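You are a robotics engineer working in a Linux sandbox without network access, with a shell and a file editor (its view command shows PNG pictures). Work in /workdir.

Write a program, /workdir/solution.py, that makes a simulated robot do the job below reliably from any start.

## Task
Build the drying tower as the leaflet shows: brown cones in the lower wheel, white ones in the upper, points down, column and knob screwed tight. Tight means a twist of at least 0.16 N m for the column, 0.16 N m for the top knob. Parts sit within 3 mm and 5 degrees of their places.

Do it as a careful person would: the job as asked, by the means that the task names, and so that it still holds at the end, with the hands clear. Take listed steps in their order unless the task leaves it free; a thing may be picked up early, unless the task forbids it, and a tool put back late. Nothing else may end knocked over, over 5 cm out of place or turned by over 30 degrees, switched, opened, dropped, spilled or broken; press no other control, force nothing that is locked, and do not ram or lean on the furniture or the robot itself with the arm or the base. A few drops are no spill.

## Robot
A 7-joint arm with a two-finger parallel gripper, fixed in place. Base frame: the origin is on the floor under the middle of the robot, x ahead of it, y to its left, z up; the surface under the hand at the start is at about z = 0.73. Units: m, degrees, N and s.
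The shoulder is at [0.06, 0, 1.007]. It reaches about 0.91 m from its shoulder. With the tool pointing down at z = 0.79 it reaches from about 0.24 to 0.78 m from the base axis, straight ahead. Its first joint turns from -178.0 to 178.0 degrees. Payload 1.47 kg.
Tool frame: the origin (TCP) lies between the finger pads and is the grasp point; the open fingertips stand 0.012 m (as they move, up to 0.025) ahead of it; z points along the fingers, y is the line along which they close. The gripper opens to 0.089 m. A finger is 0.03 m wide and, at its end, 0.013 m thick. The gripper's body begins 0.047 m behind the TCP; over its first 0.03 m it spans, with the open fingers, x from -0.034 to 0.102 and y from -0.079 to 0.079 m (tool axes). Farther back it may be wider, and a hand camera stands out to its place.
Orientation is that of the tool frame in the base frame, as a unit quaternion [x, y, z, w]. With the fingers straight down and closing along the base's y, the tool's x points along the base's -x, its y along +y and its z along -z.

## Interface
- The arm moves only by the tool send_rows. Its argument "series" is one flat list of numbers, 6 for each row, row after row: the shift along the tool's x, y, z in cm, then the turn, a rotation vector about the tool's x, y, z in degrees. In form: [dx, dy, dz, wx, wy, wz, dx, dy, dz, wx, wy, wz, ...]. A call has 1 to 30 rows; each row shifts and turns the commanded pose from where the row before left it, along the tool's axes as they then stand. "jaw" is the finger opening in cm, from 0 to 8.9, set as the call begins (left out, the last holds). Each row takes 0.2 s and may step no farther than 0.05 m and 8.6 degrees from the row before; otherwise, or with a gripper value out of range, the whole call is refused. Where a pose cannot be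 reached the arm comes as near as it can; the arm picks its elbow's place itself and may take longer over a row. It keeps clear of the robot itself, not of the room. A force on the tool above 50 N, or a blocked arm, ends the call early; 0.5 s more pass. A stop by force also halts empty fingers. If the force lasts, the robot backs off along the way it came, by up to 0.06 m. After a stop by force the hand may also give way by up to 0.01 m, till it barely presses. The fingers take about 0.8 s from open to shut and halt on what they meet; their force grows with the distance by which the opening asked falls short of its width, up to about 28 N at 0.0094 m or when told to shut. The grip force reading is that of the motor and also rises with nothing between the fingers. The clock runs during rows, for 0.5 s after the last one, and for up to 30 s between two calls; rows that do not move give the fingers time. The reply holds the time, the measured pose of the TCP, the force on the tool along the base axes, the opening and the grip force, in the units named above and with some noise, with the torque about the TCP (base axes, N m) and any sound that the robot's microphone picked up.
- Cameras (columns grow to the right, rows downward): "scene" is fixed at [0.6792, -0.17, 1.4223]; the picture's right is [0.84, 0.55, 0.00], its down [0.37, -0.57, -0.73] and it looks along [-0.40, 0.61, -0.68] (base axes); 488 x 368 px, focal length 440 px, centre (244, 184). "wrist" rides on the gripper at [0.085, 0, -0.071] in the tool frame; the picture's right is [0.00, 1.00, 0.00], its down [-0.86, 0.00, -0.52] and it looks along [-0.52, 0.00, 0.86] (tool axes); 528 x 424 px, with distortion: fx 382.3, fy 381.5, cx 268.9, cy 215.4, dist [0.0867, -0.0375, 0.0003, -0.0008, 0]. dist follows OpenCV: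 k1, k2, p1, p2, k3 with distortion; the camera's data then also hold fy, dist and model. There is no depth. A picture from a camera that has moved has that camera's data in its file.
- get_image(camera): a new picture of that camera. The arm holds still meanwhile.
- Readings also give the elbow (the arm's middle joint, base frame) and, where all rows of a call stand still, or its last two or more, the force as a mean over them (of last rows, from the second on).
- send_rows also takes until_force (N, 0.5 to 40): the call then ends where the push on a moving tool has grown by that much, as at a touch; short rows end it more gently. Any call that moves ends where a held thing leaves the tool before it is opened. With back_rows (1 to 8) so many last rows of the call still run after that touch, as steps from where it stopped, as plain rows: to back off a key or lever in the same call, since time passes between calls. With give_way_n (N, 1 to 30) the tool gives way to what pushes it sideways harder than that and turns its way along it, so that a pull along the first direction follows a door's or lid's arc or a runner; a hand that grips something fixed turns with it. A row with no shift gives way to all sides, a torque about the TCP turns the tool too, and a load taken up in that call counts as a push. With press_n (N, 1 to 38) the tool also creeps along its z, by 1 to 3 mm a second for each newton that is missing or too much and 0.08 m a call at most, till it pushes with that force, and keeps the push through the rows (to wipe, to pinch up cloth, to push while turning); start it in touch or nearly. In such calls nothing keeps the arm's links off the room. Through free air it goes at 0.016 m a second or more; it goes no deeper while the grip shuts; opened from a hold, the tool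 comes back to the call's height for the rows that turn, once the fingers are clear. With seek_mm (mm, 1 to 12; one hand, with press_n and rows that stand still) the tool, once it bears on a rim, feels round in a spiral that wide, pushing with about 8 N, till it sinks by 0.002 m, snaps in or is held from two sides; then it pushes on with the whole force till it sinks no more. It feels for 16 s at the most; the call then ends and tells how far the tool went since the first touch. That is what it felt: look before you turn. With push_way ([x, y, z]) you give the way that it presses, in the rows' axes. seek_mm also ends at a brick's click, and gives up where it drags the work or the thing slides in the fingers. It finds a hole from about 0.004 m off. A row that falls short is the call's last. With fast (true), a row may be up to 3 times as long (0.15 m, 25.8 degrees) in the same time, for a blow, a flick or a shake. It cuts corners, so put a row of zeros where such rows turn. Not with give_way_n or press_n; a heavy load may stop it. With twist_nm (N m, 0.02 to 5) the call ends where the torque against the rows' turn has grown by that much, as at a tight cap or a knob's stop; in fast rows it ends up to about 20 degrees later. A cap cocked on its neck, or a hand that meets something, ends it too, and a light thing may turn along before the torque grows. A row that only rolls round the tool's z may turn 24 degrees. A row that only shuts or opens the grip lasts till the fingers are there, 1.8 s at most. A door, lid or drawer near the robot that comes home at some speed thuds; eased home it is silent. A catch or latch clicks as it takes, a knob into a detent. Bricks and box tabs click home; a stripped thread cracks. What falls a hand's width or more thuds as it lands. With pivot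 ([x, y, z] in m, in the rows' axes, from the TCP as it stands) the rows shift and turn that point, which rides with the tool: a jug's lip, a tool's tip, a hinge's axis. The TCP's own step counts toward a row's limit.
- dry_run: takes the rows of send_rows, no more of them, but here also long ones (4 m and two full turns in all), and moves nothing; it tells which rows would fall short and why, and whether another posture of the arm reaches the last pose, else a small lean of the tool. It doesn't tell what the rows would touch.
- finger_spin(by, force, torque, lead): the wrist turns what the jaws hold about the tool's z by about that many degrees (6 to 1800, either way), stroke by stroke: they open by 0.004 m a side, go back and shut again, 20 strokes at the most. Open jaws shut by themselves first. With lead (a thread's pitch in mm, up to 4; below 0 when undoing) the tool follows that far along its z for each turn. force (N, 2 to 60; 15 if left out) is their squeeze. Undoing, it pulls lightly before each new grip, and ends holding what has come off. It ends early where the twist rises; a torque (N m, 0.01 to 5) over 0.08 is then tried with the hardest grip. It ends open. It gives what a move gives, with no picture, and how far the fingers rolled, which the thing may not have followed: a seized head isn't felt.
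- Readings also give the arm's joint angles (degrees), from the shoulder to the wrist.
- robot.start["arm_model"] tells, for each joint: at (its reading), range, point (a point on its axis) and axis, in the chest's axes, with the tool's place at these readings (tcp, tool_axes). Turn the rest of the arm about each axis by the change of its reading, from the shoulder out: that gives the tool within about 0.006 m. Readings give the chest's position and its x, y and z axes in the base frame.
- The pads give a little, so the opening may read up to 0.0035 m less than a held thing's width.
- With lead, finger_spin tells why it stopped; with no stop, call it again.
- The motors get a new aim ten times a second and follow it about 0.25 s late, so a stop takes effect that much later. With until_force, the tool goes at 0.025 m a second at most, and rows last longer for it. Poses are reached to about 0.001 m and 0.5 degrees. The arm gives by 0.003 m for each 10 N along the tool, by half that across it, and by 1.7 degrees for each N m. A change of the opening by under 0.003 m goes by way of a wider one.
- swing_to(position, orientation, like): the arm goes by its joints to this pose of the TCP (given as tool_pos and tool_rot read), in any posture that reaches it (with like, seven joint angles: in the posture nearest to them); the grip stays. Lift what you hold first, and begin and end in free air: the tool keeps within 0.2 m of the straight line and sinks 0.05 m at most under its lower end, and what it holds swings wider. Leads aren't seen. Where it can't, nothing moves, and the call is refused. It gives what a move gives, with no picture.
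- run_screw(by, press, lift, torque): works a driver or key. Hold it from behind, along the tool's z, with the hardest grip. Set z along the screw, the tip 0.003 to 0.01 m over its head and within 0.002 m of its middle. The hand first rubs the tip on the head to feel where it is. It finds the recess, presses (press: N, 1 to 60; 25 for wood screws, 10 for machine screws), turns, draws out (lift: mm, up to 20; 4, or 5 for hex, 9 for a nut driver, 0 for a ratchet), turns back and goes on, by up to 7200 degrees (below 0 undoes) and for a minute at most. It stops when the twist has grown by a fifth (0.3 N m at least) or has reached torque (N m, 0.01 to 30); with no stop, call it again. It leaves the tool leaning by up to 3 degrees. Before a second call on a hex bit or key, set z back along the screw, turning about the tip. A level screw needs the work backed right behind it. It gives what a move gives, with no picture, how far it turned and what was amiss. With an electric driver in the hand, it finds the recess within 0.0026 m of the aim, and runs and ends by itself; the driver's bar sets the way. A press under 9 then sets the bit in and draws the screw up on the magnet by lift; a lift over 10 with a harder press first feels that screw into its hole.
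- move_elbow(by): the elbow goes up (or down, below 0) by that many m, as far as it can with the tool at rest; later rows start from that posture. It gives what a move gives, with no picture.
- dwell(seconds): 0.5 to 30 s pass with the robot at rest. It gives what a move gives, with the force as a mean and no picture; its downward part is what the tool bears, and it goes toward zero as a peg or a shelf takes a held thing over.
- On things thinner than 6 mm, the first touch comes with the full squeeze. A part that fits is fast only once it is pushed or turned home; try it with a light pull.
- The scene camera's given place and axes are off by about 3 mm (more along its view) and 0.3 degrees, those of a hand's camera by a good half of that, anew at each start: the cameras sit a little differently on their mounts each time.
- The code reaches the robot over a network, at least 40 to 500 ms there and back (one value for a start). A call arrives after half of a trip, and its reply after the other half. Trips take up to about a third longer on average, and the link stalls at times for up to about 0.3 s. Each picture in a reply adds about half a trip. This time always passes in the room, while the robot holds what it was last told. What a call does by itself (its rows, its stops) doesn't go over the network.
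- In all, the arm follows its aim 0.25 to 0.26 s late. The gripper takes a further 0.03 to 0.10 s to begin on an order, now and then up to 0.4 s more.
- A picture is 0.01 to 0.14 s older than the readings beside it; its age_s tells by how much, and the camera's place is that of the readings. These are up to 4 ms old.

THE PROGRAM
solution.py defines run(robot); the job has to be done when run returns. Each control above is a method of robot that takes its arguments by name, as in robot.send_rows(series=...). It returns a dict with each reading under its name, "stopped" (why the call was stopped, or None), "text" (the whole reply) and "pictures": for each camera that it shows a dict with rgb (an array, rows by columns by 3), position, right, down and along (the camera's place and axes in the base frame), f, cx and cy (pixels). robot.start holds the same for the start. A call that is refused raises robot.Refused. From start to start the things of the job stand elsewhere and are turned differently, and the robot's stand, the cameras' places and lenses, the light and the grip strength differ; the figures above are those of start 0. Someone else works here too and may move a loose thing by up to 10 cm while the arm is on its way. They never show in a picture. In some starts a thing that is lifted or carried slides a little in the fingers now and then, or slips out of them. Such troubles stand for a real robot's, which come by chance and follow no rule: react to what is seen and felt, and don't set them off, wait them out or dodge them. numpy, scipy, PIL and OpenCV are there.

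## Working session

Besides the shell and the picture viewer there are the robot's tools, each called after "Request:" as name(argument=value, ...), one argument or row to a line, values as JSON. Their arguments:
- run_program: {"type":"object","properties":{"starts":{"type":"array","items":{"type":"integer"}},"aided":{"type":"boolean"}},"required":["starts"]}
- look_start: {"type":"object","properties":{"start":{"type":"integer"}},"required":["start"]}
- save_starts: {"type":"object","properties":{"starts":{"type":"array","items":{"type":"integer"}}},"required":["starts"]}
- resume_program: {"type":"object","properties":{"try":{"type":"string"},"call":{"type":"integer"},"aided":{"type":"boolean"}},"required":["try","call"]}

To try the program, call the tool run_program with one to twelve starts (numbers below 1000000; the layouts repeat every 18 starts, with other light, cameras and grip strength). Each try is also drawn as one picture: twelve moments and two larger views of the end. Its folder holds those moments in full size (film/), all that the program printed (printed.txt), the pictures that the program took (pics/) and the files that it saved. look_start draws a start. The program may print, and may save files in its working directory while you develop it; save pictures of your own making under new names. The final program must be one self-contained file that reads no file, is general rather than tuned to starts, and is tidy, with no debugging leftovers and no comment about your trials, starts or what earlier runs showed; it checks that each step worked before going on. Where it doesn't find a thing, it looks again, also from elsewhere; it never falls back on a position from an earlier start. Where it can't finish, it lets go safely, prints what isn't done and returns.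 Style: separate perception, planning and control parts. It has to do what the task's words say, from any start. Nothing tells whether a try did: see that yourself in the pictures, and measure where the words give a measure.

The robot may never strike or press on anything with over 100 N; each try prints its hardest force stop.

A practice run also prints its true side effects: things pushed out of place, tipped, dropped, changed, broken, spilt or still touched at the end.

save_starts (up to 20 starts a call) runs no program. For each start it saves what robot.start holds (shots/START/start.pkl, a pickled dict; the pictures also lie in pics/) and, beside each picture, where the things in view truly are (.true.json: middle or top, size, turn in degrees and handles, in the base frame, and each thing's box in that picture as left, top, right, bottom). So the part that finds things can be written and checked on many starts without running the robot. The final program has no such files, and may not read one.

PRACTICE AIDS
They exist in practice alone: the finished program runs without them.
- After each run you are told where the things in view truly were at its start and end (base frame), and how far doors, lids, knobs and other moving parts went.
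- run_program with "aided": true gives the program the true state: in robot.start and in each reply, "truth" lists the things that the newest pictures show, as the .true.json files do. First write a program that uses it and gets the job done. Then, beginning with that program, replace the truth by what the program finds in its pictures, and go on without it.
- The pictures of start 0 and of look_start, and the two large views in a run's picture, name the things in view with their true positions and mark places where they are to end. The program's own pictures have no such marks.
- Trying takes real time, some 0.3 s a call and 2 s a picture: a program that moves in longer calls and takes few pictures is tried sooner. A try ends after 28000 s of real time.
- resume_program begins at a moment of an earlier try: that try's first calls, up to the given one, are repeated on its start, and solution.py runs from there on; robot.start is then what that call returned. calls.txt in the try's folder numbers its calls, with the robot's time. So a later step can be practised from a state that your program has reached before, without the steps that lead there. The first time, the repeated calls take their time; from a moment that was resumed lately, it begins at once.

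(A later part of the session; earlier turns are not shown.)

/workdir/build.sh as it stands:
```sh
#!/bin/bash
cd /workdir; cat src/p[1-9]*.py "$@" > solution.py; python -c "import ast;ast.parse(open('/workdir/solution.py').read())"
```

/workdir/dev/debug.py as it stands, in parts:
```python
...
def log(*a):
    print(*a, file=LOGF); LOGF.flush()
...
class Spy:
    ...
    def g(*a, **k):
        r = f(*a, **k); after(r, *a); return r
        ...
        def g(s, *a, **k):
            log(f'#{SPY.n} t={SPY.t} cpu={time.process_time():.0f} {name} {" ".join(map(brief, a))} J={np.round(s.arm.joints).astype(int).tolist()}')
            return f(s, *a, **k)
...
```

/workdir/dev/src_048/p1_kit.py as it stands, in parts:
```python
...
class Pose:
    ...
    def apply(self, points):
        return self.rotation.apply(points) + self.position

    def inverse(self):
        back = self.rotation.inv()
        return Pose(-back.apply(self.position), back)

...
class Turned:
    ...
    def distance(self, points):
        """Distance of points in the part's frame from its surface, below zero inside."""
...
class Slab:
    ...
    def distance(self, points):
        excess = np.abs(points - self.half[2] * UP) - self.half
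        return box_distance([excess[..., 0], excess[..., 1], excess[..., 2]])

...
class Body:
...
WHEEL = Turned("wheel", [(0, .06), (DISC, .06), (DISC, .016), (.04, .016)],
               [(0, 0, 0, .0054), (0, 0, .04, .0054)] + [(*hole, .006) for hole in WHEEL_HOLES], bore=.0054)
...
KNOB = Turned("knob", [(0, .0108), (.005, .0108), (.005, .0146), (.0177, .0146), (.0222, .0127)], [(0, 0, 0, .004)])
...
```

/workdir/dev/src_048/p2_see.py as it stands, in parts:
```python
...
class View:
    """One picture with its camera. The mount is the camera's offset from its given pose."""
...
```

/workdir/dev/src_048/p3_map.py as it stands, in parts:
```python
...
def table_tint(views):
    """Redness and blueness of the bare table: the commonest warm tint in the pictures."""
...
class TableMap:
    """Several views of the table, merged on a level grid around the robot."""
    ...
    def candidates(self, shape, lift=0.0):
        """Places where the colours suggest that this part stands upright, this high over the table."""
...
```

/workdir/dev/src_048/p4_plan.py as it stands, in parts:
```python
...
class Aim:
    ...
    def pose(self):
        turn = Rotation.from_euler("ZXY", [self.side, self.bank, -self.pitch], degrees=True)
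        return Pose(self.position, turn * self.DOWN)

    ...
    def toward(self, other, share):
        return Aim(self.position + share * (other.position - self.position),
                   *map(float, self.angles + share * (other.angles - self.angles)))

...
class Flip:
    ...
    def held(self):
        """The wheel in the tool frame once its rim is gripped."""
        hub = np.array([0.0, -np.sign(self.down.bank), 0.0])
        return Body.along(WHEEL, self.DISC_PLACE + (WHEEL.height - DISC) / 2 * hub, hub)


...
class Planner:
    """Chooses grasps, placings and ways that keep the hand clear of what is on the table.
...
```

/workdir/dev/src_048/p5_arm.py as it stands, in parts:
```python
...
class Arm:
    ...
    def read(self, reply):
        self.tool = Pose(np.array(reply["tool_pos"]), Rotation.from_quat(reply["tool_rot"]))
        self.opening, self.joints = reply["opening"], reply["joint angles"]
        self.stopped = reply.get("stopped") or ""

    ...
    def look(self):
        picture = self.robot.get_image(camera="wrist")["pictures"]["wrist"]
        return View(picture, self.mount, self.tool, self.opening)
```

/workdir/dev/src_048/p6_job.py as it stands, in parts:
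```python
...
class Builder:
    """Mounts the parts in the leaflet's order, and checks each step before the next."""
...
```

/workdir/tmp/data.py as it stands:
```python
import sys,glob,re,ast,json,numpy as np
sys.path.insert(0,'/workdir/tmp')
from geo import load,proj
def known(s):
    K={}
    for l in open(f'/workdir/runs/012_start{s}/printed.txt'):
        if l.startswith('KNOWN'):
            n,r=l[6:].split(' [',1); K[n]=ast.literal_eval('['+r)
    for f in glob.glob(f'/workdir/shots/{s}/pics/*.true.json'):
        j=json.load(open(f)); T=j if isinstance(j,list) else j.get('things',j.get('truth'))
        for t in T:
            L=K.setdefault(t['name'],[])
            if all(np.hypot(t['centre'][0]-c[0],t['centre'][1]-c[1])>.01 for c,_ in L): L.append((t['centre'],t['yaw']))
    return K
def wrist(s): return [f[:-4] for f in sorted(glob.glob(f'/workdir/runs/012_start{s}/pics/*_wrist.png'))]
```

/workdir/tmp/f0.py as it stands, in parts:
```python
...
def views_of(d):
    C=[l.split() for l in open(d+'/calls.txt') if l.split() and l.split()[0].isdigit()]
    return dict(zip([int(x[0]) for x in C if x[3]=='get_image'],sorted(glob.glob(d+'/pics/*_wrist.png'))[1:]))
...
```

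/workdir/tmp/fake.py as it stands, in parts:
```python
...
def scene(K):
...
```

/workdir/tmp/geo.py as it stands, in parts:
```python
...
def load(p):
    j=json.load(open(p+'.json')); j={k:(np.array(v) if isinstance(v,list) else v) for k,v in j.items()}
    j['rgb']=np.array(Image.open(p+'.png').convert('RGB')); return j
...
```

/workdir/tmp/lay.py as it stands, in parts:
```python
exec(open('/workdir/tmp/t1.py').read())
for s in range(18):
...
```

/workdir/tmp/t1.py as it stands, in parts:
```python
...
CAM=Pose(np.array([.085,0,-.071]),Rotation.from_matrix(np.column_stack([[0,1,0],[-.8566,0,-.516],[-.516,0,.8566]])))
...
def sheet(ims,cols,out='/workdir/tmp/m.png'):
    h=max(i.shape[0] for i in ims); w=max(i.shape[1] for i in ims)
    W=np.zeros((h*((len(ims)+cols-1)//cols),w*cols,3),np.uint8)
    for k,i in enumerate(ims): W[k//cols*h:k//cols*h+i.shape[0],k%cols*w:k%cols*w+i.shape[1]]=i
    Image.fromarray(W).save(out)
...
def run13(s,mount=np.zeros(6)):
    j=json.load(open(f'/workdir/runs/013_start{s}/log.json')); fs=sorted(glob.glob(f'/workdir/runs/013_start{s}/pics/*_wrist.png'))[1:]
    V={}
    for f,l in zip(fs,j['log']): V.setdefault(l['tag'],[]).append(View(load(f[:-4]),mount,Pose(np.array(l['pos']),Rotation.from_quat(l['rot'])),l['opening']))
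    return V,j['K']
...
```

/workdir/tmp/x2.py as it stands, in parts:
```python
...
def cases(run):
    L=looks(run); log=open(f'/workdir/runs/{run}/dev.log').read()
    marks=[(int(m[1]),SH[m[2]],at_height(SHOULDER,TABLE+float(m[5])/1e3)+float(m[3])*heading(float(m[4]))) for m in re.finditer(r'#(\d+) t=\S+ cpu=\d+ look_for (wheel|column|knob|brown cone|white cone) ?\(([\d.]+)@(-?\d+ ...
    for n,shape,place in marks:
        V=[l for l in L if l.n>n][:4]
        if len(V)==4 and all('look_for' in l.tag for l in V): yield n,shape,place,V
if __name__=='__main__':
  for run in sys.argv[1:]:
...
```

```bash
cd /workdir && cat > tmp/r305.py <<'EOF'
exec(open('/workdir/tmp/t1.py').read())
def unaided(run):
    d=f'/workdir/runs/{run}'
    C=[l.split() for l in open(d+'/calls.txt') if l.split() and l.split()[0].isdigit()]
    gi=[int(x[0]) for x in C if x[3]=='get_image']
    P=sorted(glob.glob(d+'/pics/*_wrist.png'))[1:]
    return dict(zip(gi,[p[:-4] for p in P]))
def mk(f,mount=np.zeros(6),o=0.089):
    c=load(f); v=View(c); return View(c,mount,tool=v.given*CAM.inverse(),opening=o)
if __name__=='__main__':
    F=unaided('048_start305'); K=list(F)
    print(K[:50])
    ks=[k for k in K if 86<k<190]
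    ims=[]
    for k in ks:
        im=np.array(Image.open(F[k]+'.png').convert('RGB').resize((264,212))); cv2.putText(im,str(k),(4,14),0,.5,(255,255,0),1); ims.append(im)
    sheet(ims,6)
EOF
python tmp/r305.py
```

```text
[4, 6, 8, 10, 18, 24, 30, 36, 41, 44, 53, 60, 68, 71, 87, 89, 91, 93, 97, 101, 105, 111, 115, 117, 119, 121, 125, 127, 131, 137, 139, 141, 145, 147, 151, 153, 155, 164, 172, 180, 188, 193, 196, 200, 208, 210, 212, 216, 220, 223]
```

View /workdir/tmp/m.png

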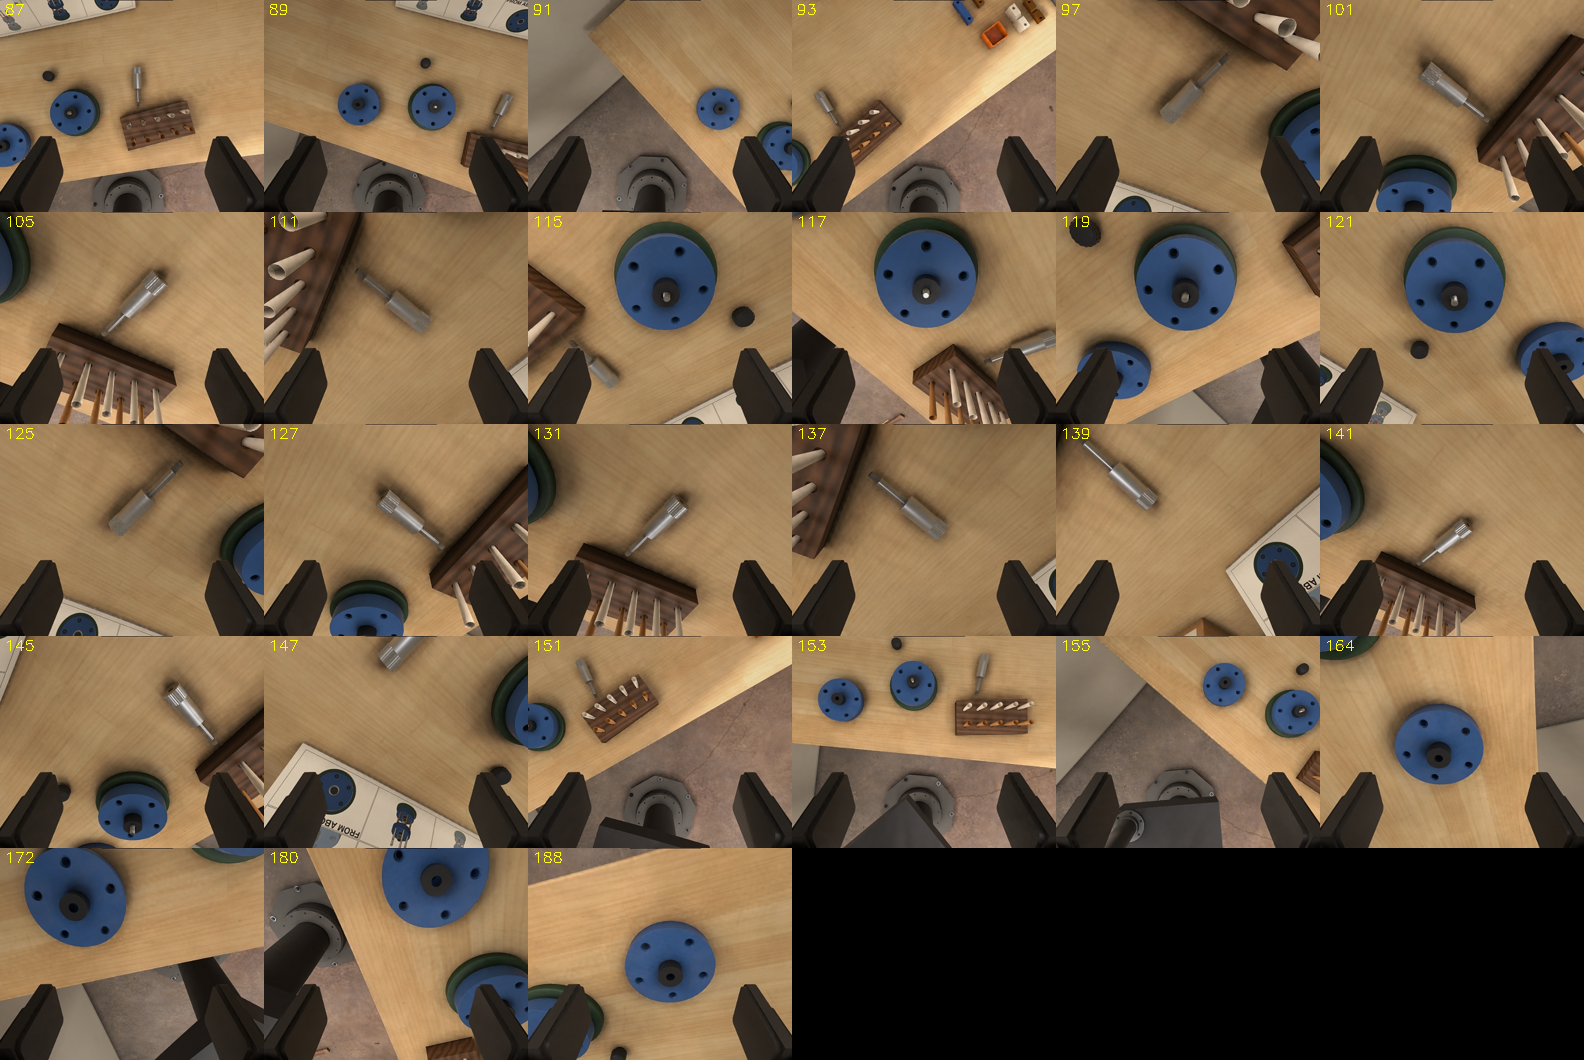

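```bash
cd /workdir && cat > tmp/r305b.py <<'EOF'
exec(open('/workdir/tmp/r305.py').read().split("if __name__")[0])
F=unaided('048_start305')
for ks in ((4,6,8,10),(87,89,91,93),(151,153,155)):
    V=[mk(F[k]) for k in ks]; t=table_tint(V); T=TableMap(V,t)
    print(ks,[(np.round(p[:2]*1000),round(s,2)) for p,s in T.candidates(WHEEL)],[(np.round(p[:2]*1000),round(s,2)) for p,s in T.candidates(KNOB)])
EOF
python tmp/r305b.py
```

```text
(4, 6, 8, 10) [(array([274., 745.]), 0.96), (array([205., 577.]), 0.93), (array([715., 607.]), 0.35), (array([739., 550.]), 0.31), (array([919.,  -5.]), 0.25), (array([628., 694.]), 0.22), (array([883.,  52.]), 0.2)] [(array([430., 586.]), 0.83), (array([433., 568.]), 0.22)]
(87, 89, 91, 93) [(array([391., 463.]), 0.98), (array([202., 559.]), 0.94), (array([715., 607.]), 0.35), (array([739., 550.]), 0.31), (array([919.,  -5.]), 0.26), (array([628., 694.]), 0.23), (array([883.,  52.]), 0.2)] [(array([430., 586.]), 0.85), (array([427., 568.]), 0.21)]
(151, 153, 155) [(array([393., 462.]), 0.98), (array([201., 555.]), 0.97)] [(array([429., 585.]), 0.87), (array([447., 588.]), 0.25), (array([432., 603.]), 0.24), (array([414., 573.]), 0.22)]
```

```bash
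cd /workdir && cat > tmp/r305c.py <<'EOF'
exec(open('/workdir/tmp/r305.py').read().split("if __name__")[0])
F=unaided('048_start305')
t=table_tint([mk(F[k]) for k in (4,6,8,10)])
for k in (18,24,30,36,41,44,53,60,68,71):
    T=TableMap([mk(F[k])],t)
    print(k,[(np.round(p[:2]*1000),round(s,2)) for p,s in T.candidates(WHEEL)][:3])
for k in (87,89):
    T=TableMap([mk(F[k])],t); print(k,[(np.round(p[:2]*1000),round(s,2)) for p,s in T.candidates(WHEEL)][:3])
EOF
python tmp/r305c.py; ls runs/048_start305/film; head -5 runs/048_start305/calls.txt
```

```text
18 [(array([292., 711.]), 0.44), (array([295., 648.]), 0.28), (array([247., 537.]), 0.21)]
24 [(array([223., 558.]), 0.35)]
30 []
36 []
41 [(array([276., 747.]), 0.97), (array([207., 582.]), 0.63)]
44 [(array([276., 744.]), 0.76), (array([282., 804.]), 0.25), (array([264., 678.]), 0.22)]
53 [(array([384., 489.]), 0.39), (array([291., 387.]), 0.39), (array([417., 438.]), 0.38)]
60 [(array([390., 458.]), 0.93)]
68 [(array([197., 586.]), 0.73)]
71 []
87 [(array([388., 465.]), 1.0), (array([214., 561.]), 0.67), (array([271., 540.]), 0.26)]
89 [(array([393., 459.]), 1.0), (array([201., 558.]), 0.97), (array([747., 564.]), 0.38)]
00_0s.png
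01_48s.png
02_83s.png
03_133s.png
04_168s.png
05_273s.png
06_356s.png
07_523s.png
08_687s.png
09_950s.png
10_1168s.png
11_1352s.png
1 2.2 s send_rows
2 3.0 s send_rows
3 6.0 s swing_to
4 6.0 s get_image
5 8.2 s swing_to
```

View /workdir/runs/048_start305/film.png

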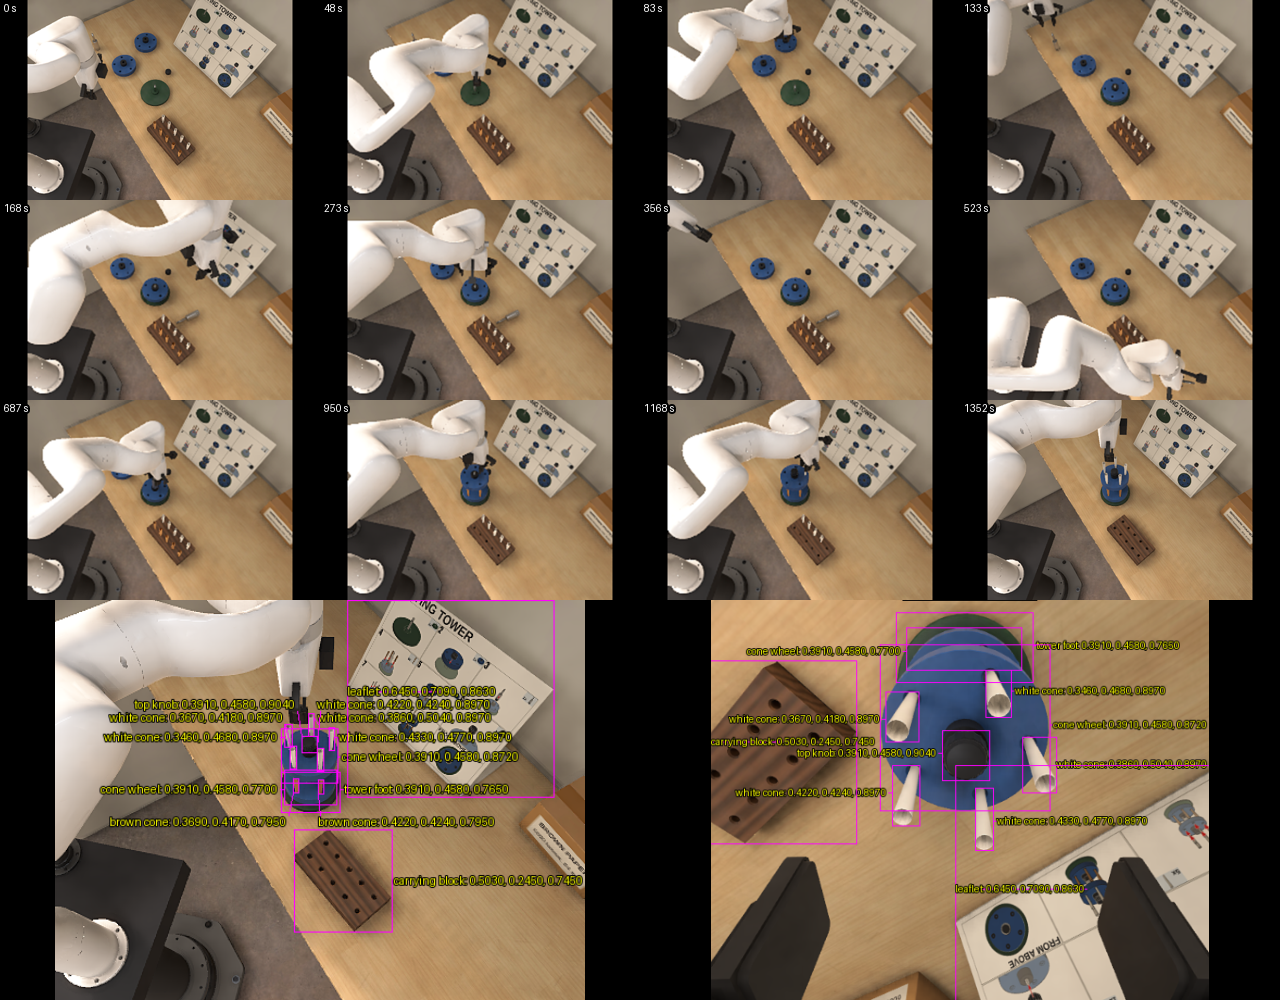

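```bash
cd /workdir && cat dev/moves.py | head -60; cat dev/drops.py
```

```text
_drops = sabotage
def sabotage(B):
    import random
    _drops(B)
    rng = random.Random(int(abs(B.middle) * 1000) + int(SPY.start['pictures']['wrist']['rgb'].sum()) % 1000 + SEED + 5)
    kind = rng.choice(['tower', 'tower', 'block', None]); when = [rng.choice([0, 1, 3, 7, 8, 10] if kind == 'tower' else [2, 4, 9, 11])]
    shift = heading(rng.random() * 360) * rng.uniform(.02, .1)
    mount, fetch, nm = Builder.mount, Builder.fetch, Strategy.next_move
    def mount2(s, step):
        if kind == 'tower' and s.scene.tower.done == when[0]:
            when[0] = -1; s.scene.tower = replace(s.scene.tower, position=s.scene.tower.position + shift); log(f'  DROP belief: tower shifted {shift * 1e3} at {s.scene.tower.done}')
        return mount(s, step)
    def fetch2(s, step):
        if kind == 'block' and s.scene.tower.done == when[0]:
            when[0] = -1; log(f'  DROP belief: block shifted {shift * 1e3}')
            for b in [b for b in s.scene.loose if b.shape is BLOCK or b.shape in CONES and s.scene.stands_ready(b)]: b.pose = b.pose.shifted(shift)
        return fetch(s, step)
    forced = [0]
    def nm2(s):
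        F = [b for b in s.scene.loose if b.shape is s.step.shape and 60 < b.pose.lean < 120]
        p = F and not forced[0] and s.planner.best_push(F[0], s.roll)
        if p: forced[0] = 1; log(f'  DROP forced push {brief(F[0])} {brief(p.aim)} way {wrap(bearing(p.shift) - bearing(F[0].pose.axis)):.0f}'); return p
        return nm(s)
    Builder.mount, Builder.fetch, Strategy.next_move = mount2, fetch2, nm2
SEED, MAXDROPS, KEEP = 3, 2, .1
CHANCE = {'wheel': .05, 'column': .45, 'knob': .9, 'brown cone': .03, 'white cone': .08}


def sabotage(B):
    import random
    rng = random.Random(int(abs(B.middle) * 1000) + int(SPY.start['pictures']['wrist']['rgb'].sum()) % 1000 + SEED)
    count = [0]; travel = Builder.travel; per = collections.Counter()
    def travel2(s, goal, opening=None):
        if not s.held or count[0] >= MAXDROPS or per[s.scene.tower.done] >= 1 or rng.random() > CHANCE[s.held.shape.name] or level_distance(goal.position, s.arm.tool.position) < 0.03:
            return travel(s, goal, opening)
        count[0] += 1; per[s.scene.tower.done] += 1
        legs = s.planner.route(s.arm.aim, goal, s.arm.opening, s.held)
        way = [s.arm.aim] + [a for leg in legs for a in leg]
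        way = [b for a, c in zip(way, way[1:]) for b in a.line_to(c, 0.036, 8.0) if np.linalg.norm(c.position - a.position) > 1e-4]
        k = rng.randrange(0, len(way))
        s.arm.send([a.pose for a in way[:k]] or [s.arm.commanded])
        log(f'  DROP {brief(s.carried)} at row {k}/{len(way)} tower {level_distance(s.carried.middle, s.scene.tower.position):.3f}')
        s.arm.width = None
        if rng.random() < KEEP: raise Setback('deliberate half slip')
        s.arm.jaw = HANDLES[s.held.shape].wide
        s.arm.send([a.pose for a in (way[k:k + 1] * 2)], jaw=HANDLES[s.held.shape].wide * 100)
        s.arm.call('dwell', s.arm.commanded, seconds=1.5)
        raise Setback('deliberate drop')
    Builder.travel = travel2
SEED, MAXDROPS, KEEP = 7, 3, .1
CHANCE = {"wheel": .1, "column": .4, "knob": .5, "brown cone": .15, "white cone": .2}
```

```bash
cd /workdir && cat > dev/clear.py <<'EOF'


def sabotage(B):
    route = Planner.route
    def route2(s, start, goal, opening, held=None):
        legs = route(s, start, goal, opening, held)
        if held:
            way = [legs[0][-1], *legs[1]]
            gaps = []
            for a, b in zip(way, way[1:]):
                for t in (0, .25, .5, .75):
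                    aim = a.toward(b, t); body = Body(held.shape, aim.pose * held.pose)
                    d = [(float(body.distance(o.pose.apply(o.shape.skin)).min()), o.shape.name) for o in s.bodies]
                    gaps.append((min(d), np.round(body.position * 1e3)))
            log('  ROUTE', held.shape.name, min(gaps, key=lambda g: g[0]), [np.round((a.pose * held.pose).position * 1e3).astype(int).tolist() for a in way])
        return legs
    Planner.route = route2
    mount = Builder.mount
    def mount2(s, step):
        if s.scene.tower.done >= 2: raise ValueError('enough')
        return mount(s, step)
    Builder.mount = mount2
EOF
./build.sh dev/debug.py dev/clear.py
```

```text
(no output)
```

Request:
run_program(
  starts=[305],
  aided=true,
)

```text
start 305: the program ran to its end; ended at 261 s after 72 calls; force stops 0; side effects: tower brown is still touched; picture: runs/049_start305/film.png
truly, at the start (base frame, m): tower foot middle [0.391, 0.458, 0.765], turned -128.0 degrees; cone wheel middle [0.205, 0.575, 0.75], turned 47.0 degrees; cone wheel middle [0.276, 0.745, 0.75], turned -120.0 degrees; brown cone middle [0.43, 0.275, 0.78], turned -39.0 degrees; brown cone middle [0.46, 0.251, 0.78], turned -39.0 degrees; brown cone middle [0.489, 0.227, 0.78], turned -39.0 degrees; brown cone middle [0.519, 0.204, 0.78], turned -39.0 degrees; brown cone middle [0.549, 0.18, 0.78], turned -39.0 degrees; white cone middle [0.458, 0.31, 0.78], turned -39.0 degrees; white cone middle [0.488, 0.286, 0.78], turned -39.0 degrees; white cone middle [0.517, 0.262, 0.78], turned -39.0 degrees; white cone middle [0.547, 0.239, 0.78], turned -39.0 degrees; white cone middle [0.577, 0.215, 0.78], turned -39.0 degrees; column middle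 [0.033, 0.66, 0.786], turned -79.0 degrees; top knob middle [0.43, 0.582, 0.741], turned -152.0 degrees; carrying block middle [0.503, 0.245, 0.745], turned -39.0 degrees
truly, at the end (base frame, m): tower foot middle [0.391, 0.458, 0.765], turned -128.0 degrees; cone wheel middle [0.205, 0.575, 0.75], turned 47.0 degrees; cone wheel middle [0.391, 0.457, 0.77], turned -162.0 degrees; brown cone middle [0.46, 0.251, 0.78], turned -39.0 degrees; brown cone middle [0.489, 0.227, 0.78], turned -39.0 degrees; brown cone middle [0.519, 0.204, 0.78], turned -39.0 degrees; brown cone middle [0.549, 0.18, 0.81], turned -38.0 degrees; white cone middle [0.517, 0.262, 0.78], turned -39.0 degrees; white cone middle [0.547, 0.239, 0.78], turned -39.0 degrees; white cone middle [0.577, 0.215, 0.78], turned -39.0 degrees; column middle [0.391, 0.458, 0.847], turned -132.0 degrees; top knob middle [0.43, 0.582, 0.741], turned -152.0 degrees; carrying block middle [0.503, 0.245, 0.745], turned -39.0 degrees
CRASH aw(); print('RESULT', r or 'built')
  File "solution.py", line 2486, in build
    self.mount(step)
    ~~~~~~~~~~^^^^^^
  File "solution.py", line 2627, in mount2
    if s.scene.tower.done >= 2: raise ValueError('enough')
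                                ^^^^^^^^^^^^^^^^^^^^^^^^^^
ValueError: enough
```

```bash
cd /workdir && cp dev/candidate_048.py solution.py; cut -c1-600 runs/049_start305/dev.log | sed -n 1,60p
```

```text
#0 t=0 cpu=1 recover  J=[65, -24, -1, 139, 0, 66, -116]
#0 t=0 cpu=1 survey    J=[65, -24, -1, 139, 0, 66, -116]
  surveyed True 4 carry(0.51@29 z0) wheel(0.78@74 z0) wheel(0.59@76 z0) knob(0.69@58 z0) colum(0.66@92 z0) foot(0.57@54 z0) missing []
#10 t=13.6 cpu=12 calibrate  J=[9, -13, 0, 105, 0, 57, 0]
  locate foot share 0.78 moved [-1.2 -3.2  0. ] 0.0 err [-0.5 -0.5  0.2] lean 0.0/0
  surveyed True 4 carry(0.51@29 z0) wheel(0.78@74 z0) wheel(0.59@76 z0) knob(0.69@58 z0) colum(0.66@92 z0) foot(0.56@54 z0) missing []
#22 t=54.7 cpu=26 take wheel(0.78@74 z20) lean 0 r=0.773 roll=-15 pitch=20 J=[75, 23, -25, 102, 11, 57, 126]
  locate wheel share 0.87 moved [-0.1 -0.5  0. ] 0.0 err [ 0.3 -0.9  0. ] lean 0.0/0 yaw -0.4
  locate wheel share 0.78 moved [-0.2 -0.2  0. ] -0.2 err [ 0.1 -1.1  0. ] lean 0.0/0 yaw -0.6
#32 t=86.2 cpu=29 mount wheel J=[73, 60, 4, 57, -13, 44, 24]
  ROUTE wheel ((0.014934023516700036, 'foot'), array([382., 482., 816.])) [[276, 744, 761], [289, 722, 761], [302, 700, 761], [314, 677, 761], [323, 652, 761], [331, 628, 761], [340, 604, 769], [348, 579, 769], [357, 555, 782], [365, 531, 816], [374, 506, 816], [382, 482, 816], [391, 457, 816]]
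  held wheel at [-16.7  -0.   53.3] MOVED [-0.6 -0.   0.9] turn [ 0.  -0.4 -0.1] o=0.0322 err [-0.8  0.1 -0.1] lean 0.5/0 yaw 0.3
  tower share 0.97 moved [0. 0. 0.] [0. 0.] err [-0.5 -0.5  0.2] lean 0.0/0
  lowered high=-0.4 r=0.562 roll=-37 pitch=20 off [ 0.2 -0.2  0. ]
  tower share 0.81 moved [0. 0. 0.] [-0.1  0. ] err [-0.5 -0.5  0. ] lean 0.0/0 yaw 0.2
  seated wheel share 0.70 dz -0.4 lean 1.1 err [-0.5 -0.5  0. ] lean 0.0/0 yaw 0.2
#40 t=102.9 cpu=33 take column(0.66@92 z56) lean 0 r=0.660 roll=15 pitch=0 J=[73, 17, -16, 123, -20, 27, 58]
  locate column share 0.63 moved [-0.2  0.2  0. ] 0.0 err [-0.5 -0.8  0.2] lean 0.0/0
  locate column share 0.55 moved [ 0.3 -0.7  0. ] 0.0 err [-0.2 -1.4  0.2] lean 0.0/0
#50 t=124.3 cpu=37 mount column J=[81, 47, 17, 73, -14, 62, -8]
  ROUTE column ((0.014601626950010244, 'wheel'), array([336., 520., 784.])) [[32, 659, 760], [44, 666, 760], [66, 679, 760], [88, 692, 760], [110, 704, 760], [131, 705, 760], [151, 701, 760], [170, 700, 760], [188, 690, 760], [205, 671, 760], [222, 651, 769], [239, 632, 769], [256, 612, 769], [272, 593, 769], [289, 574, 769], [306, 554, 769], [323, 535, 769], [340, 516, 789], [357, 496, 789], [374, 477, 815], [391, 457, 816]]
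  held column at [ 0.2 -0.  72.2] same o=0.0247 err [ 0.4  0.1 -0.4] lean 0.4/0
  tower share 0.82 moved [0. 0. 0.] [0.1 0. ] err [-0.5 -0.5  0. ] lean 0.0/0 yaw 0.3
  lowered high=5.6 r=0.564 roll=-0 pitch=0 off [-0.   0.3  0. ]
#54 t=136.9 cpu=41 screw column J=[51, 24, 4, 102, -2, 54, 1]
    #55 finger_spin p=[0.3908, 0.4576, 0.8647] F=[-0.4, 0.2, 0.3] o=0.0378 J=[88, 30, -40, 102, 23, 57, 175] ['fingers rolled: 1090.0', 'strokes: 7']
    #59 finger_spin p=[0.3908, 0.4579, 0.8642] F=[0.0, -0.4, -0.8] o=0.0379 J=[74, 26, -23, 102, 12, 54, 118] ['fingers rolled: 321.0', 'strokes: 4', 'stopped: the twist at the wrist rose to the torque asked for']
  tower share 0.74 moved [0. 0. 0.] [0. 0.] err [-0.5  0.5  0. ] lean 0.0/0 yaw 0.4
  seated column share 0.75 dz 1.1 lean 0.4 err [-0.5 -0.5 -0.7] lean 0.0/0
#64 t=241.6 cpu=44 take brown cone(0.52@20 z50) lean 0 r=0.521 roll=-60 pitch=0 J=[54, 19, 0, 97, 0, 64, 0]
  locate brown cone share 0.93 moved [-0.4  0.4  0. ] 0.0 err [-0.8 -0.1  0. ] lean 0.0/0
  locate brown cone share 0.94 moved [-0.3 -0.1  0. ] 0.0 err [-1.  -0.2  0. ] lean 0.0/0
Traceback (most recent call last):
  File "solution.py", line 2604, in run
    r = B.build(); B.withdraw(); print('RESULT', r or 'built')
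  File "solution.py", line 2486, in build
    self.mount(step)
    ~~~~~~~~~~^^^^^^
  File "solution.py", line 2627, in mount2
    if s.scene.tower.done >= 2: raise ValueError('enough')
                                ^^^^^^^^^^^^^^^^^^^^^^^^^^
ValueError: enough

END #72 t=260.5 done=2 cpu=46
```

```bash
cd /workdir && cat src/p1_kit.py
```

```text
"""Builds the cone drying tower.

The file has five parts: the shapes of the kit and the hand, perception (pictures to poses),
planning (poses to grasps and ways), control (the robot's calls) and the job itself.
Lengths are in metres, angles in degrees, poses in the robot's base frame.
"""
import collections
import contextlib
import functools
import itertools
from dataclasses import dataclass, field, replace

import cv2
import numpy as np
from scipy.ndimage import gaussian_filter, maximum_filter
from scipy.optimize import least_squares, minimize
from scipy.spatial.distance import cdist
from scipy.spatial.transform import Rotation

# ======================================================================================
# Shapes of the kit and of the hand
# ======================================================================================

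TABLE = 0.73
UP = np.array([0.0, 0.0, 1.0])
SHOULDER = np.array([0.06, 0.0])


def unit(vector):
    return vector / np.maximum(np.linalg.norm(vector, axis=-1, keepdims=True), 1e-12)


def heading(angle):
    """The level unit vector at this angle from the base's x."""
    return np.array([np.cos(np.radians(angle)), np.sin(np.radians(angle)), 0.0])


def bearing(vector):
    return float(np.degrees(np.arctan2(vector[1], vector[0])))


def azimuth(point):
    return bearing(point[:2] - SHOULDER)


def reach_of(point):
    return level_distance(point, SHOULDER)


def wrap(angle, period=360.0):
    return (angle + period / 2) % period - period / 2


def about_z(angle):
    return Rotation.from_euler("z", angle, degrees=True)


def at_height(point, z):
    return np.array([point[0], point[1], z])


def level_distance(a, b):
    return float(np.hypot(a[0] - b[0], a[1] - b[1]))


def circle(radius, height, count):
    angles = np.linspace(0, 2 * np.pi, count, endpoint=False)
    return np.c_[radius * np.cos(angles), radius * np.sin(angles), np.full(count, height)]


@dataclass(frozen=True)
class Pose:
    position: np.ndarray
    rotation: Rotation = field(default_factory=Rotation.identity)

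    def __mul__(self, other):
        return Pose(self.apply(other.position), self.rotation * other.rotation)

    def apply(self, points):
        return self.rotation.apply(points) + self.position

    def inverse(self):
        back = self.rotation.inv()
        return Pose(-back.apply(self.position), back)

    def shifted(self, offset):
        return Pose(self.position + offset, self.rotation)

    @property
    def axis(self):
        return self.rotation.apply(UP)

    @property
    def yaw(self):
        return bearing(self.rotation.apply([1.0, 0.0, 0.0]))

    @property
    def lean(self):
        return float(np.degrees(np.arccos(np.clip(self.axis[2], -1, 1))))


class Turned:
    """A turned part: (height, radius) pairs from its underside up, the rims of its holes, a bore right through."""

    def __init__(self, name, profile, rims=(), bore=0.0):
        self.name, self.bore = name, bore
        self.profile = np.array(profile)
        self.rims = [(0.0, 0.0, h, r) for h, r in profile] + list(rims)
        self.height, self.radius = self.profile.max(axis=0)
        corners = np.vstack([self.profile, [self.height, 0.0]])
        rings = np.vstack([np.linspace(a, b, int(np.linalg.norm(b - a) / 0.007) + 2)
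                           for a, b in zip(corners, corners[1:])])
        self.skin = np.vstack([circle(r, h, max(int(r * 900), 6)) for h, r in rings])

    def distance(self, points):
        """Distance of points in the part's frame from its surface, below zero inside."""
        h, r = points[..., 2], np.hypot(points[..., 0], points[..., 1])
        nearest = np.full(h.shape, np.inf)
        for (h0, r0), (h1, r1) in zip(self.profile, self.profile[1:]):
            if h1 > h0:
                sideways = r - np.interp(h, [h0, h1], [r0, r1])
                nearest = np.minimum(nearest, box_distance([sideways, np.maximum(h0 - h, h - h1)]))
        return np.maximum(nearest, self.bore - r) if self.bore else nearest

    def edges(self, eye):
        """Points and tangents of the rims and of the flanks' outlines as seen from the eye."""
        points, tangents = [], []
        for x, y, h, r in self.rims:
            count = int(np.clip(r * 2500, 24, 90))
            points.append(circle(r, h, count) + [x, y, 0.0])
            tangents.append(np.cross(UP, circle(1.0, 0.0, count)))
        for (h0, r0), (h1, r1) in zip(self.profile, self.profile[1:]):
            if h1 - h0 < 0.008:
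                continue
            slope = (r1 - r0) / (h1 - h0)
            cosine = (r0 + slope * (eye[2] - h0)) / max(np.hypot(eye[0], eye[1]), 1e-6)
            if abs(cosine) >= 1:
                continue
            h = np.arange(h0 + 0.002, h1 - 0.001, 0.002)
            for side in (-1, 1):
                out = heading(bearing(eye) + side * np.degrees(np.arccos(cosine)))
                points.append(np.outer(r0 + slope * (h - h0), out) + np.outer(h, UP))
                tangents.append(np.tile(UP + slope * out, (len(h), 1)))
        return np.vstack(points), np.vstack(tangents)


class Slab:
    """A box that stands on its underside."""

    def __init__(self, name, length, width, height):
        self.name = name
        self.half = np.array([length, width, height]) / 2
        self.height, self.radius = height, float(np.hypot(length, width)) / 2
        grid = np.array(list(itertools.product(*(np.linspace(-half, half, int(half / 0.003)) for half in self.half))))
        self.skin = grid[np.isclose(np.abs(grid), self.half).any(axis=1)] + height / 2 * UP

    def distance(self, points):
        excess = np.abs(points - self.half[2] * UP) - self.half
        return box_distance([excess[..., 0], excess[..., 1], excess[..., 2]])

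    def edges(self, eye):
        corners = np.array([(-1, -1, 2), (1, -1, 2), (1, 1, 2), (-1, 1, 2)]) * self.half
        points, tangents = [], []
        for a, b in zip(corners, np.roll(corners, -1, axis=0)):
            for drop in (0.0, self.height):
                points.append(np.linspace(a, b, 26)[1:-1] - drop * UP)
                tangents.append(np.tile(unit(b - a), (24, 1)))
        return np.vstack(points), np.vstack(tangents)


def box_distance(excess):
    """Signed distance from a box, given by how far a point lies beyond it along each axis."""
    excess = np.array(excess)
    return np.sqrt((np.maximum(excess, 0) ** 2).sum(axis=0)) + np.minimum(excess.max(axis=0), 0)


@dataclass(eq=False)
class Body:
    shape: object
    pose: Pose

    @property
    def position(self):
        return self.pose.position

    def point(self, height):
        return self.pose.apply(height * UP)

    @property
    def middle(self):
        return self.point(self.shape.height / 2)

    @staticmethod
    def along(shape, middle, axis):
        """The body that has its middle at this place and its axis this way."""
        lean = np.degrees(np.arccos(np.clip(axis[2], -1, 1)))
        turn = Rotation.from_euler("ZY", [bearing(axis), lean], degrees=True)
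        return Body(shape, Pose(middle - shape.height / 2 * axis, turn))

    def flipped(self):
        return Body.along(self.shape, self.middle, -self.pose.axis)

    def spun(self, angle):
        return Body(self.shape, self.pose * Pose(np.zeros(3), about_z(angle)))

    def distance(self, points):
        local = (points - self.position) @ self.pose.rotation.as_matrix()
        return self.shape.distance(local)


class Group:
    """The shape of several bodies that move as one, in the frame of the first."""

    def __init__(self, bodies):
        self.members = [Body(body.shape, bodies[0].pose.inverse() * body.pose) for body in bodies]
        self.name, self.radius = bodies[0].shape.name, bodies[0].shape.radius
        self.height = max(member.point(member.shape.height)[2] for member in self.members)

    def distance(self, points):
        return np.min([member.distance(points) for member in self.members], axis=0)

    def edges(self, eye):
        found = [(member.pose, *member.shape.edges(member.pose.inverse().apply(eye))) for member in self.members]
        return (np.vstack([pose.apply(points) for pose, points, _ in found]),
                np.vstack([pose.rotation.apply(tangents) for pose, _, tangents in found]))


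HOLE_CIRCLE, HOLE_STEP, DISC = 0.046, 72.0, 0.024
WHEEL_HOLES = [HOLE_CIRCLE * heading(k * HOLE_STEP) + DISC * UP for k in range(5)]
FOOT = Turned("foot", [(0, .07), (.01, .07), (.01, .016), (.02, .016), (.02, .005), (.059, .005),
                       (.059, .004), (.0705, .004)])
WHEEL = Turned("wheel", [(0, .06), (DISC, .06), (DISC, .016), (.04, .016)],
               [(0, 0, 0, .0054), (0, 0, .04, .0054)] + [(*hole, .006) for hole in WHEEL_HOLES], bore=.0054)
COLUMN = Turned("column", [(0, .013), (.02, .013), (.02, .012), (.0625, .012), (.0625, .005),
                           (.1015, .005), (.1015, .004), (.1125, .004)])
KNOB = Turned("knob", [(0, .0108), (.005, .0108), (.005, .0146), (.0177, .0146), (.0222, .0127)], [(0, 0, 0, .004)])
BROWN = Turned("brown cone", [(0, .003), (.084, .006)])
WHITE = Turned("white cone", [(0, .003), (.084, .006)])
CONES = (BROWN, WHITE)
BLOCK = Slab("carrying block", 0.198, 0.098, 0.03)
BLOCK_SLOTS = [np.array([0.038 * i, side * 0.0225, 0.008]) for side in (-1, 1) for i in range(-2, 3)]


@dataclass(frozen=True)
class Step:
    """A part as the leaflet mounts it, with its final height over the table.

    It meets its stud or hole by `entry` above that height, and slides down to `rest` above it or lower.
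    """

    shape: Turned
    height: float
    entry: float
    rest: float = 0.007
    torque: float = 0.0


STEPS = [Step(WHEEL, 0.020, 0.0505),
         Step(COLUMN, 0.060, 0.0105, rest=0.0065, torque=0.28),
         *[Step(BROWN, 0.023, 0.021, rest=0.0126)] * 5,
         Step(WHEEL, 0.122, 0.0505),
         Step(KNOB, 0.162, 0.0105, rest=0.009, torque=0.23),
         *[Step(WHITE, 0.125, 0.021, rest=0.0126)] * 5]
WHEEL_STEPS = [number for number, step in enumerate(STEPS) if step.shape is WHEEL]


@dataclass(frozen=True)
class Tower:
    """The tower so far: where it stands, the hole that each mounted part took, how its wheels are turned."""

    position: np.ndarray
    holes: tuple = ()
    yaws: tuple = (0.0, 0.0)

    @property
    def done(self):
        return len(self.holes)

    @property
    def level(self):
        """Which wheel is the uppermost so far."""
        return int(self.done > WHEEL_STEPS[1])

    def bodies(self):
        return [Body(FOOT, Pose(self.position)),
                *(Body(STEPS[number].shape, self.place(number, hole)) for number, hole in enumerate(self.holes))]

    @property
    def disc(self):
        """The uppermost wheel, or the foot while there is none."""
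        return [body for body in self.bodies if body.shape in (FOOT, WHEEL)][-1]

    @property
    def top(self):
        """That disc and all that was mounted after it."""
        return self.bodies[self.bodies.index(self.disc):]

    @property
    def cones(self):
        """The cones in the uppermost wheel."""
        return [body for body in self.top if body.shape in CONES]

    def place(self, number, hole=None):
        turn = about_z(self.yaws[number >= WHEEL_STEPS[1]])
        aside = 0.0 if hole is None else turn.apply(at_height(WHEEL_HOLES[hole], 0.0))
        return Pose(self.position + STEPS[number].height * UP + aside, turn)

    def open_holes(self):
        """The holes that the next part may take; None stands for the tower's axis."""
        if STEPS[self.done].shape not in CONES:
            return [None]
        return [hole for hole in range(5) if hole not in self.holes[WHEEL_STEPS[self.level]:]]

    def without(self, *cones):
        """The tower after these cones have left its uppermost wheel."""
        return replace(self, holes=tuple(hole for hole, body in zip(self.holes, self.bodies[1:]) if body not in cones))

    def turned(self, level, yaw):
        return replace(self, yaws=(*self.yaws[:level], yaw, *self.yaws[level + 1:]))


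def fingertip(opening):
    """How far the fingertips stand ahead of the TCP."""
    return -0.030 + float(np.sqrt(0.055 ** 2 - (opening / 2 - 0.009) ** 2))


def finger_boxes(opening):
    """The fingers as boxes in the tool frame, each as its ranges in x, y and z."""
    tip, inner = fingertip(opening), opening / 2
    steps = [(0.015, 0.008, 0.0, 0.02), (0.015, 0.013, 0.018, 0.05), (0.017, 0.024, 0.04, 0.075)]
    return [((-half, half), (side * inner, side * (inner + thick)), (tip - far, tip - near))
            for side in (-1, 1) for half, thick, near, far in steps]


def hand_boxes(opening):
    """The fingers, their links, the gripper's body, the box on its back, the camera and the wrist."""
    links = opening / 2 + 0.035
    return finger_boxes(opening) + [((-0.018, 0.018), (-links, -opening / 2), (-0.047, -0.03)),
                                    ((-0.018, 0.018), (opening / 2, links), (-0.047, -0.03)),
                                    ((-0.012, 0.012), (-0.082, 0.082), (-0.1, -0.045)),
                                    ((-0.034, 0.034), (-0.053, 0.053), (-0.1, -0.047)),
                                    ((-0.059, -0.03), (-0.018, 0.018), (-0.125, -0.078)),
                                    ((0.068, 0.107), (-0.016, 0.016), (-0.105, -0.062)),
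                                    ((0.03, 0.085), (-0.008, 0.008), (-0.135, -0.085)),
                                    ((-0.042, 0.042), (-0.056, 0.056), (-0.3, -0.1))]
```

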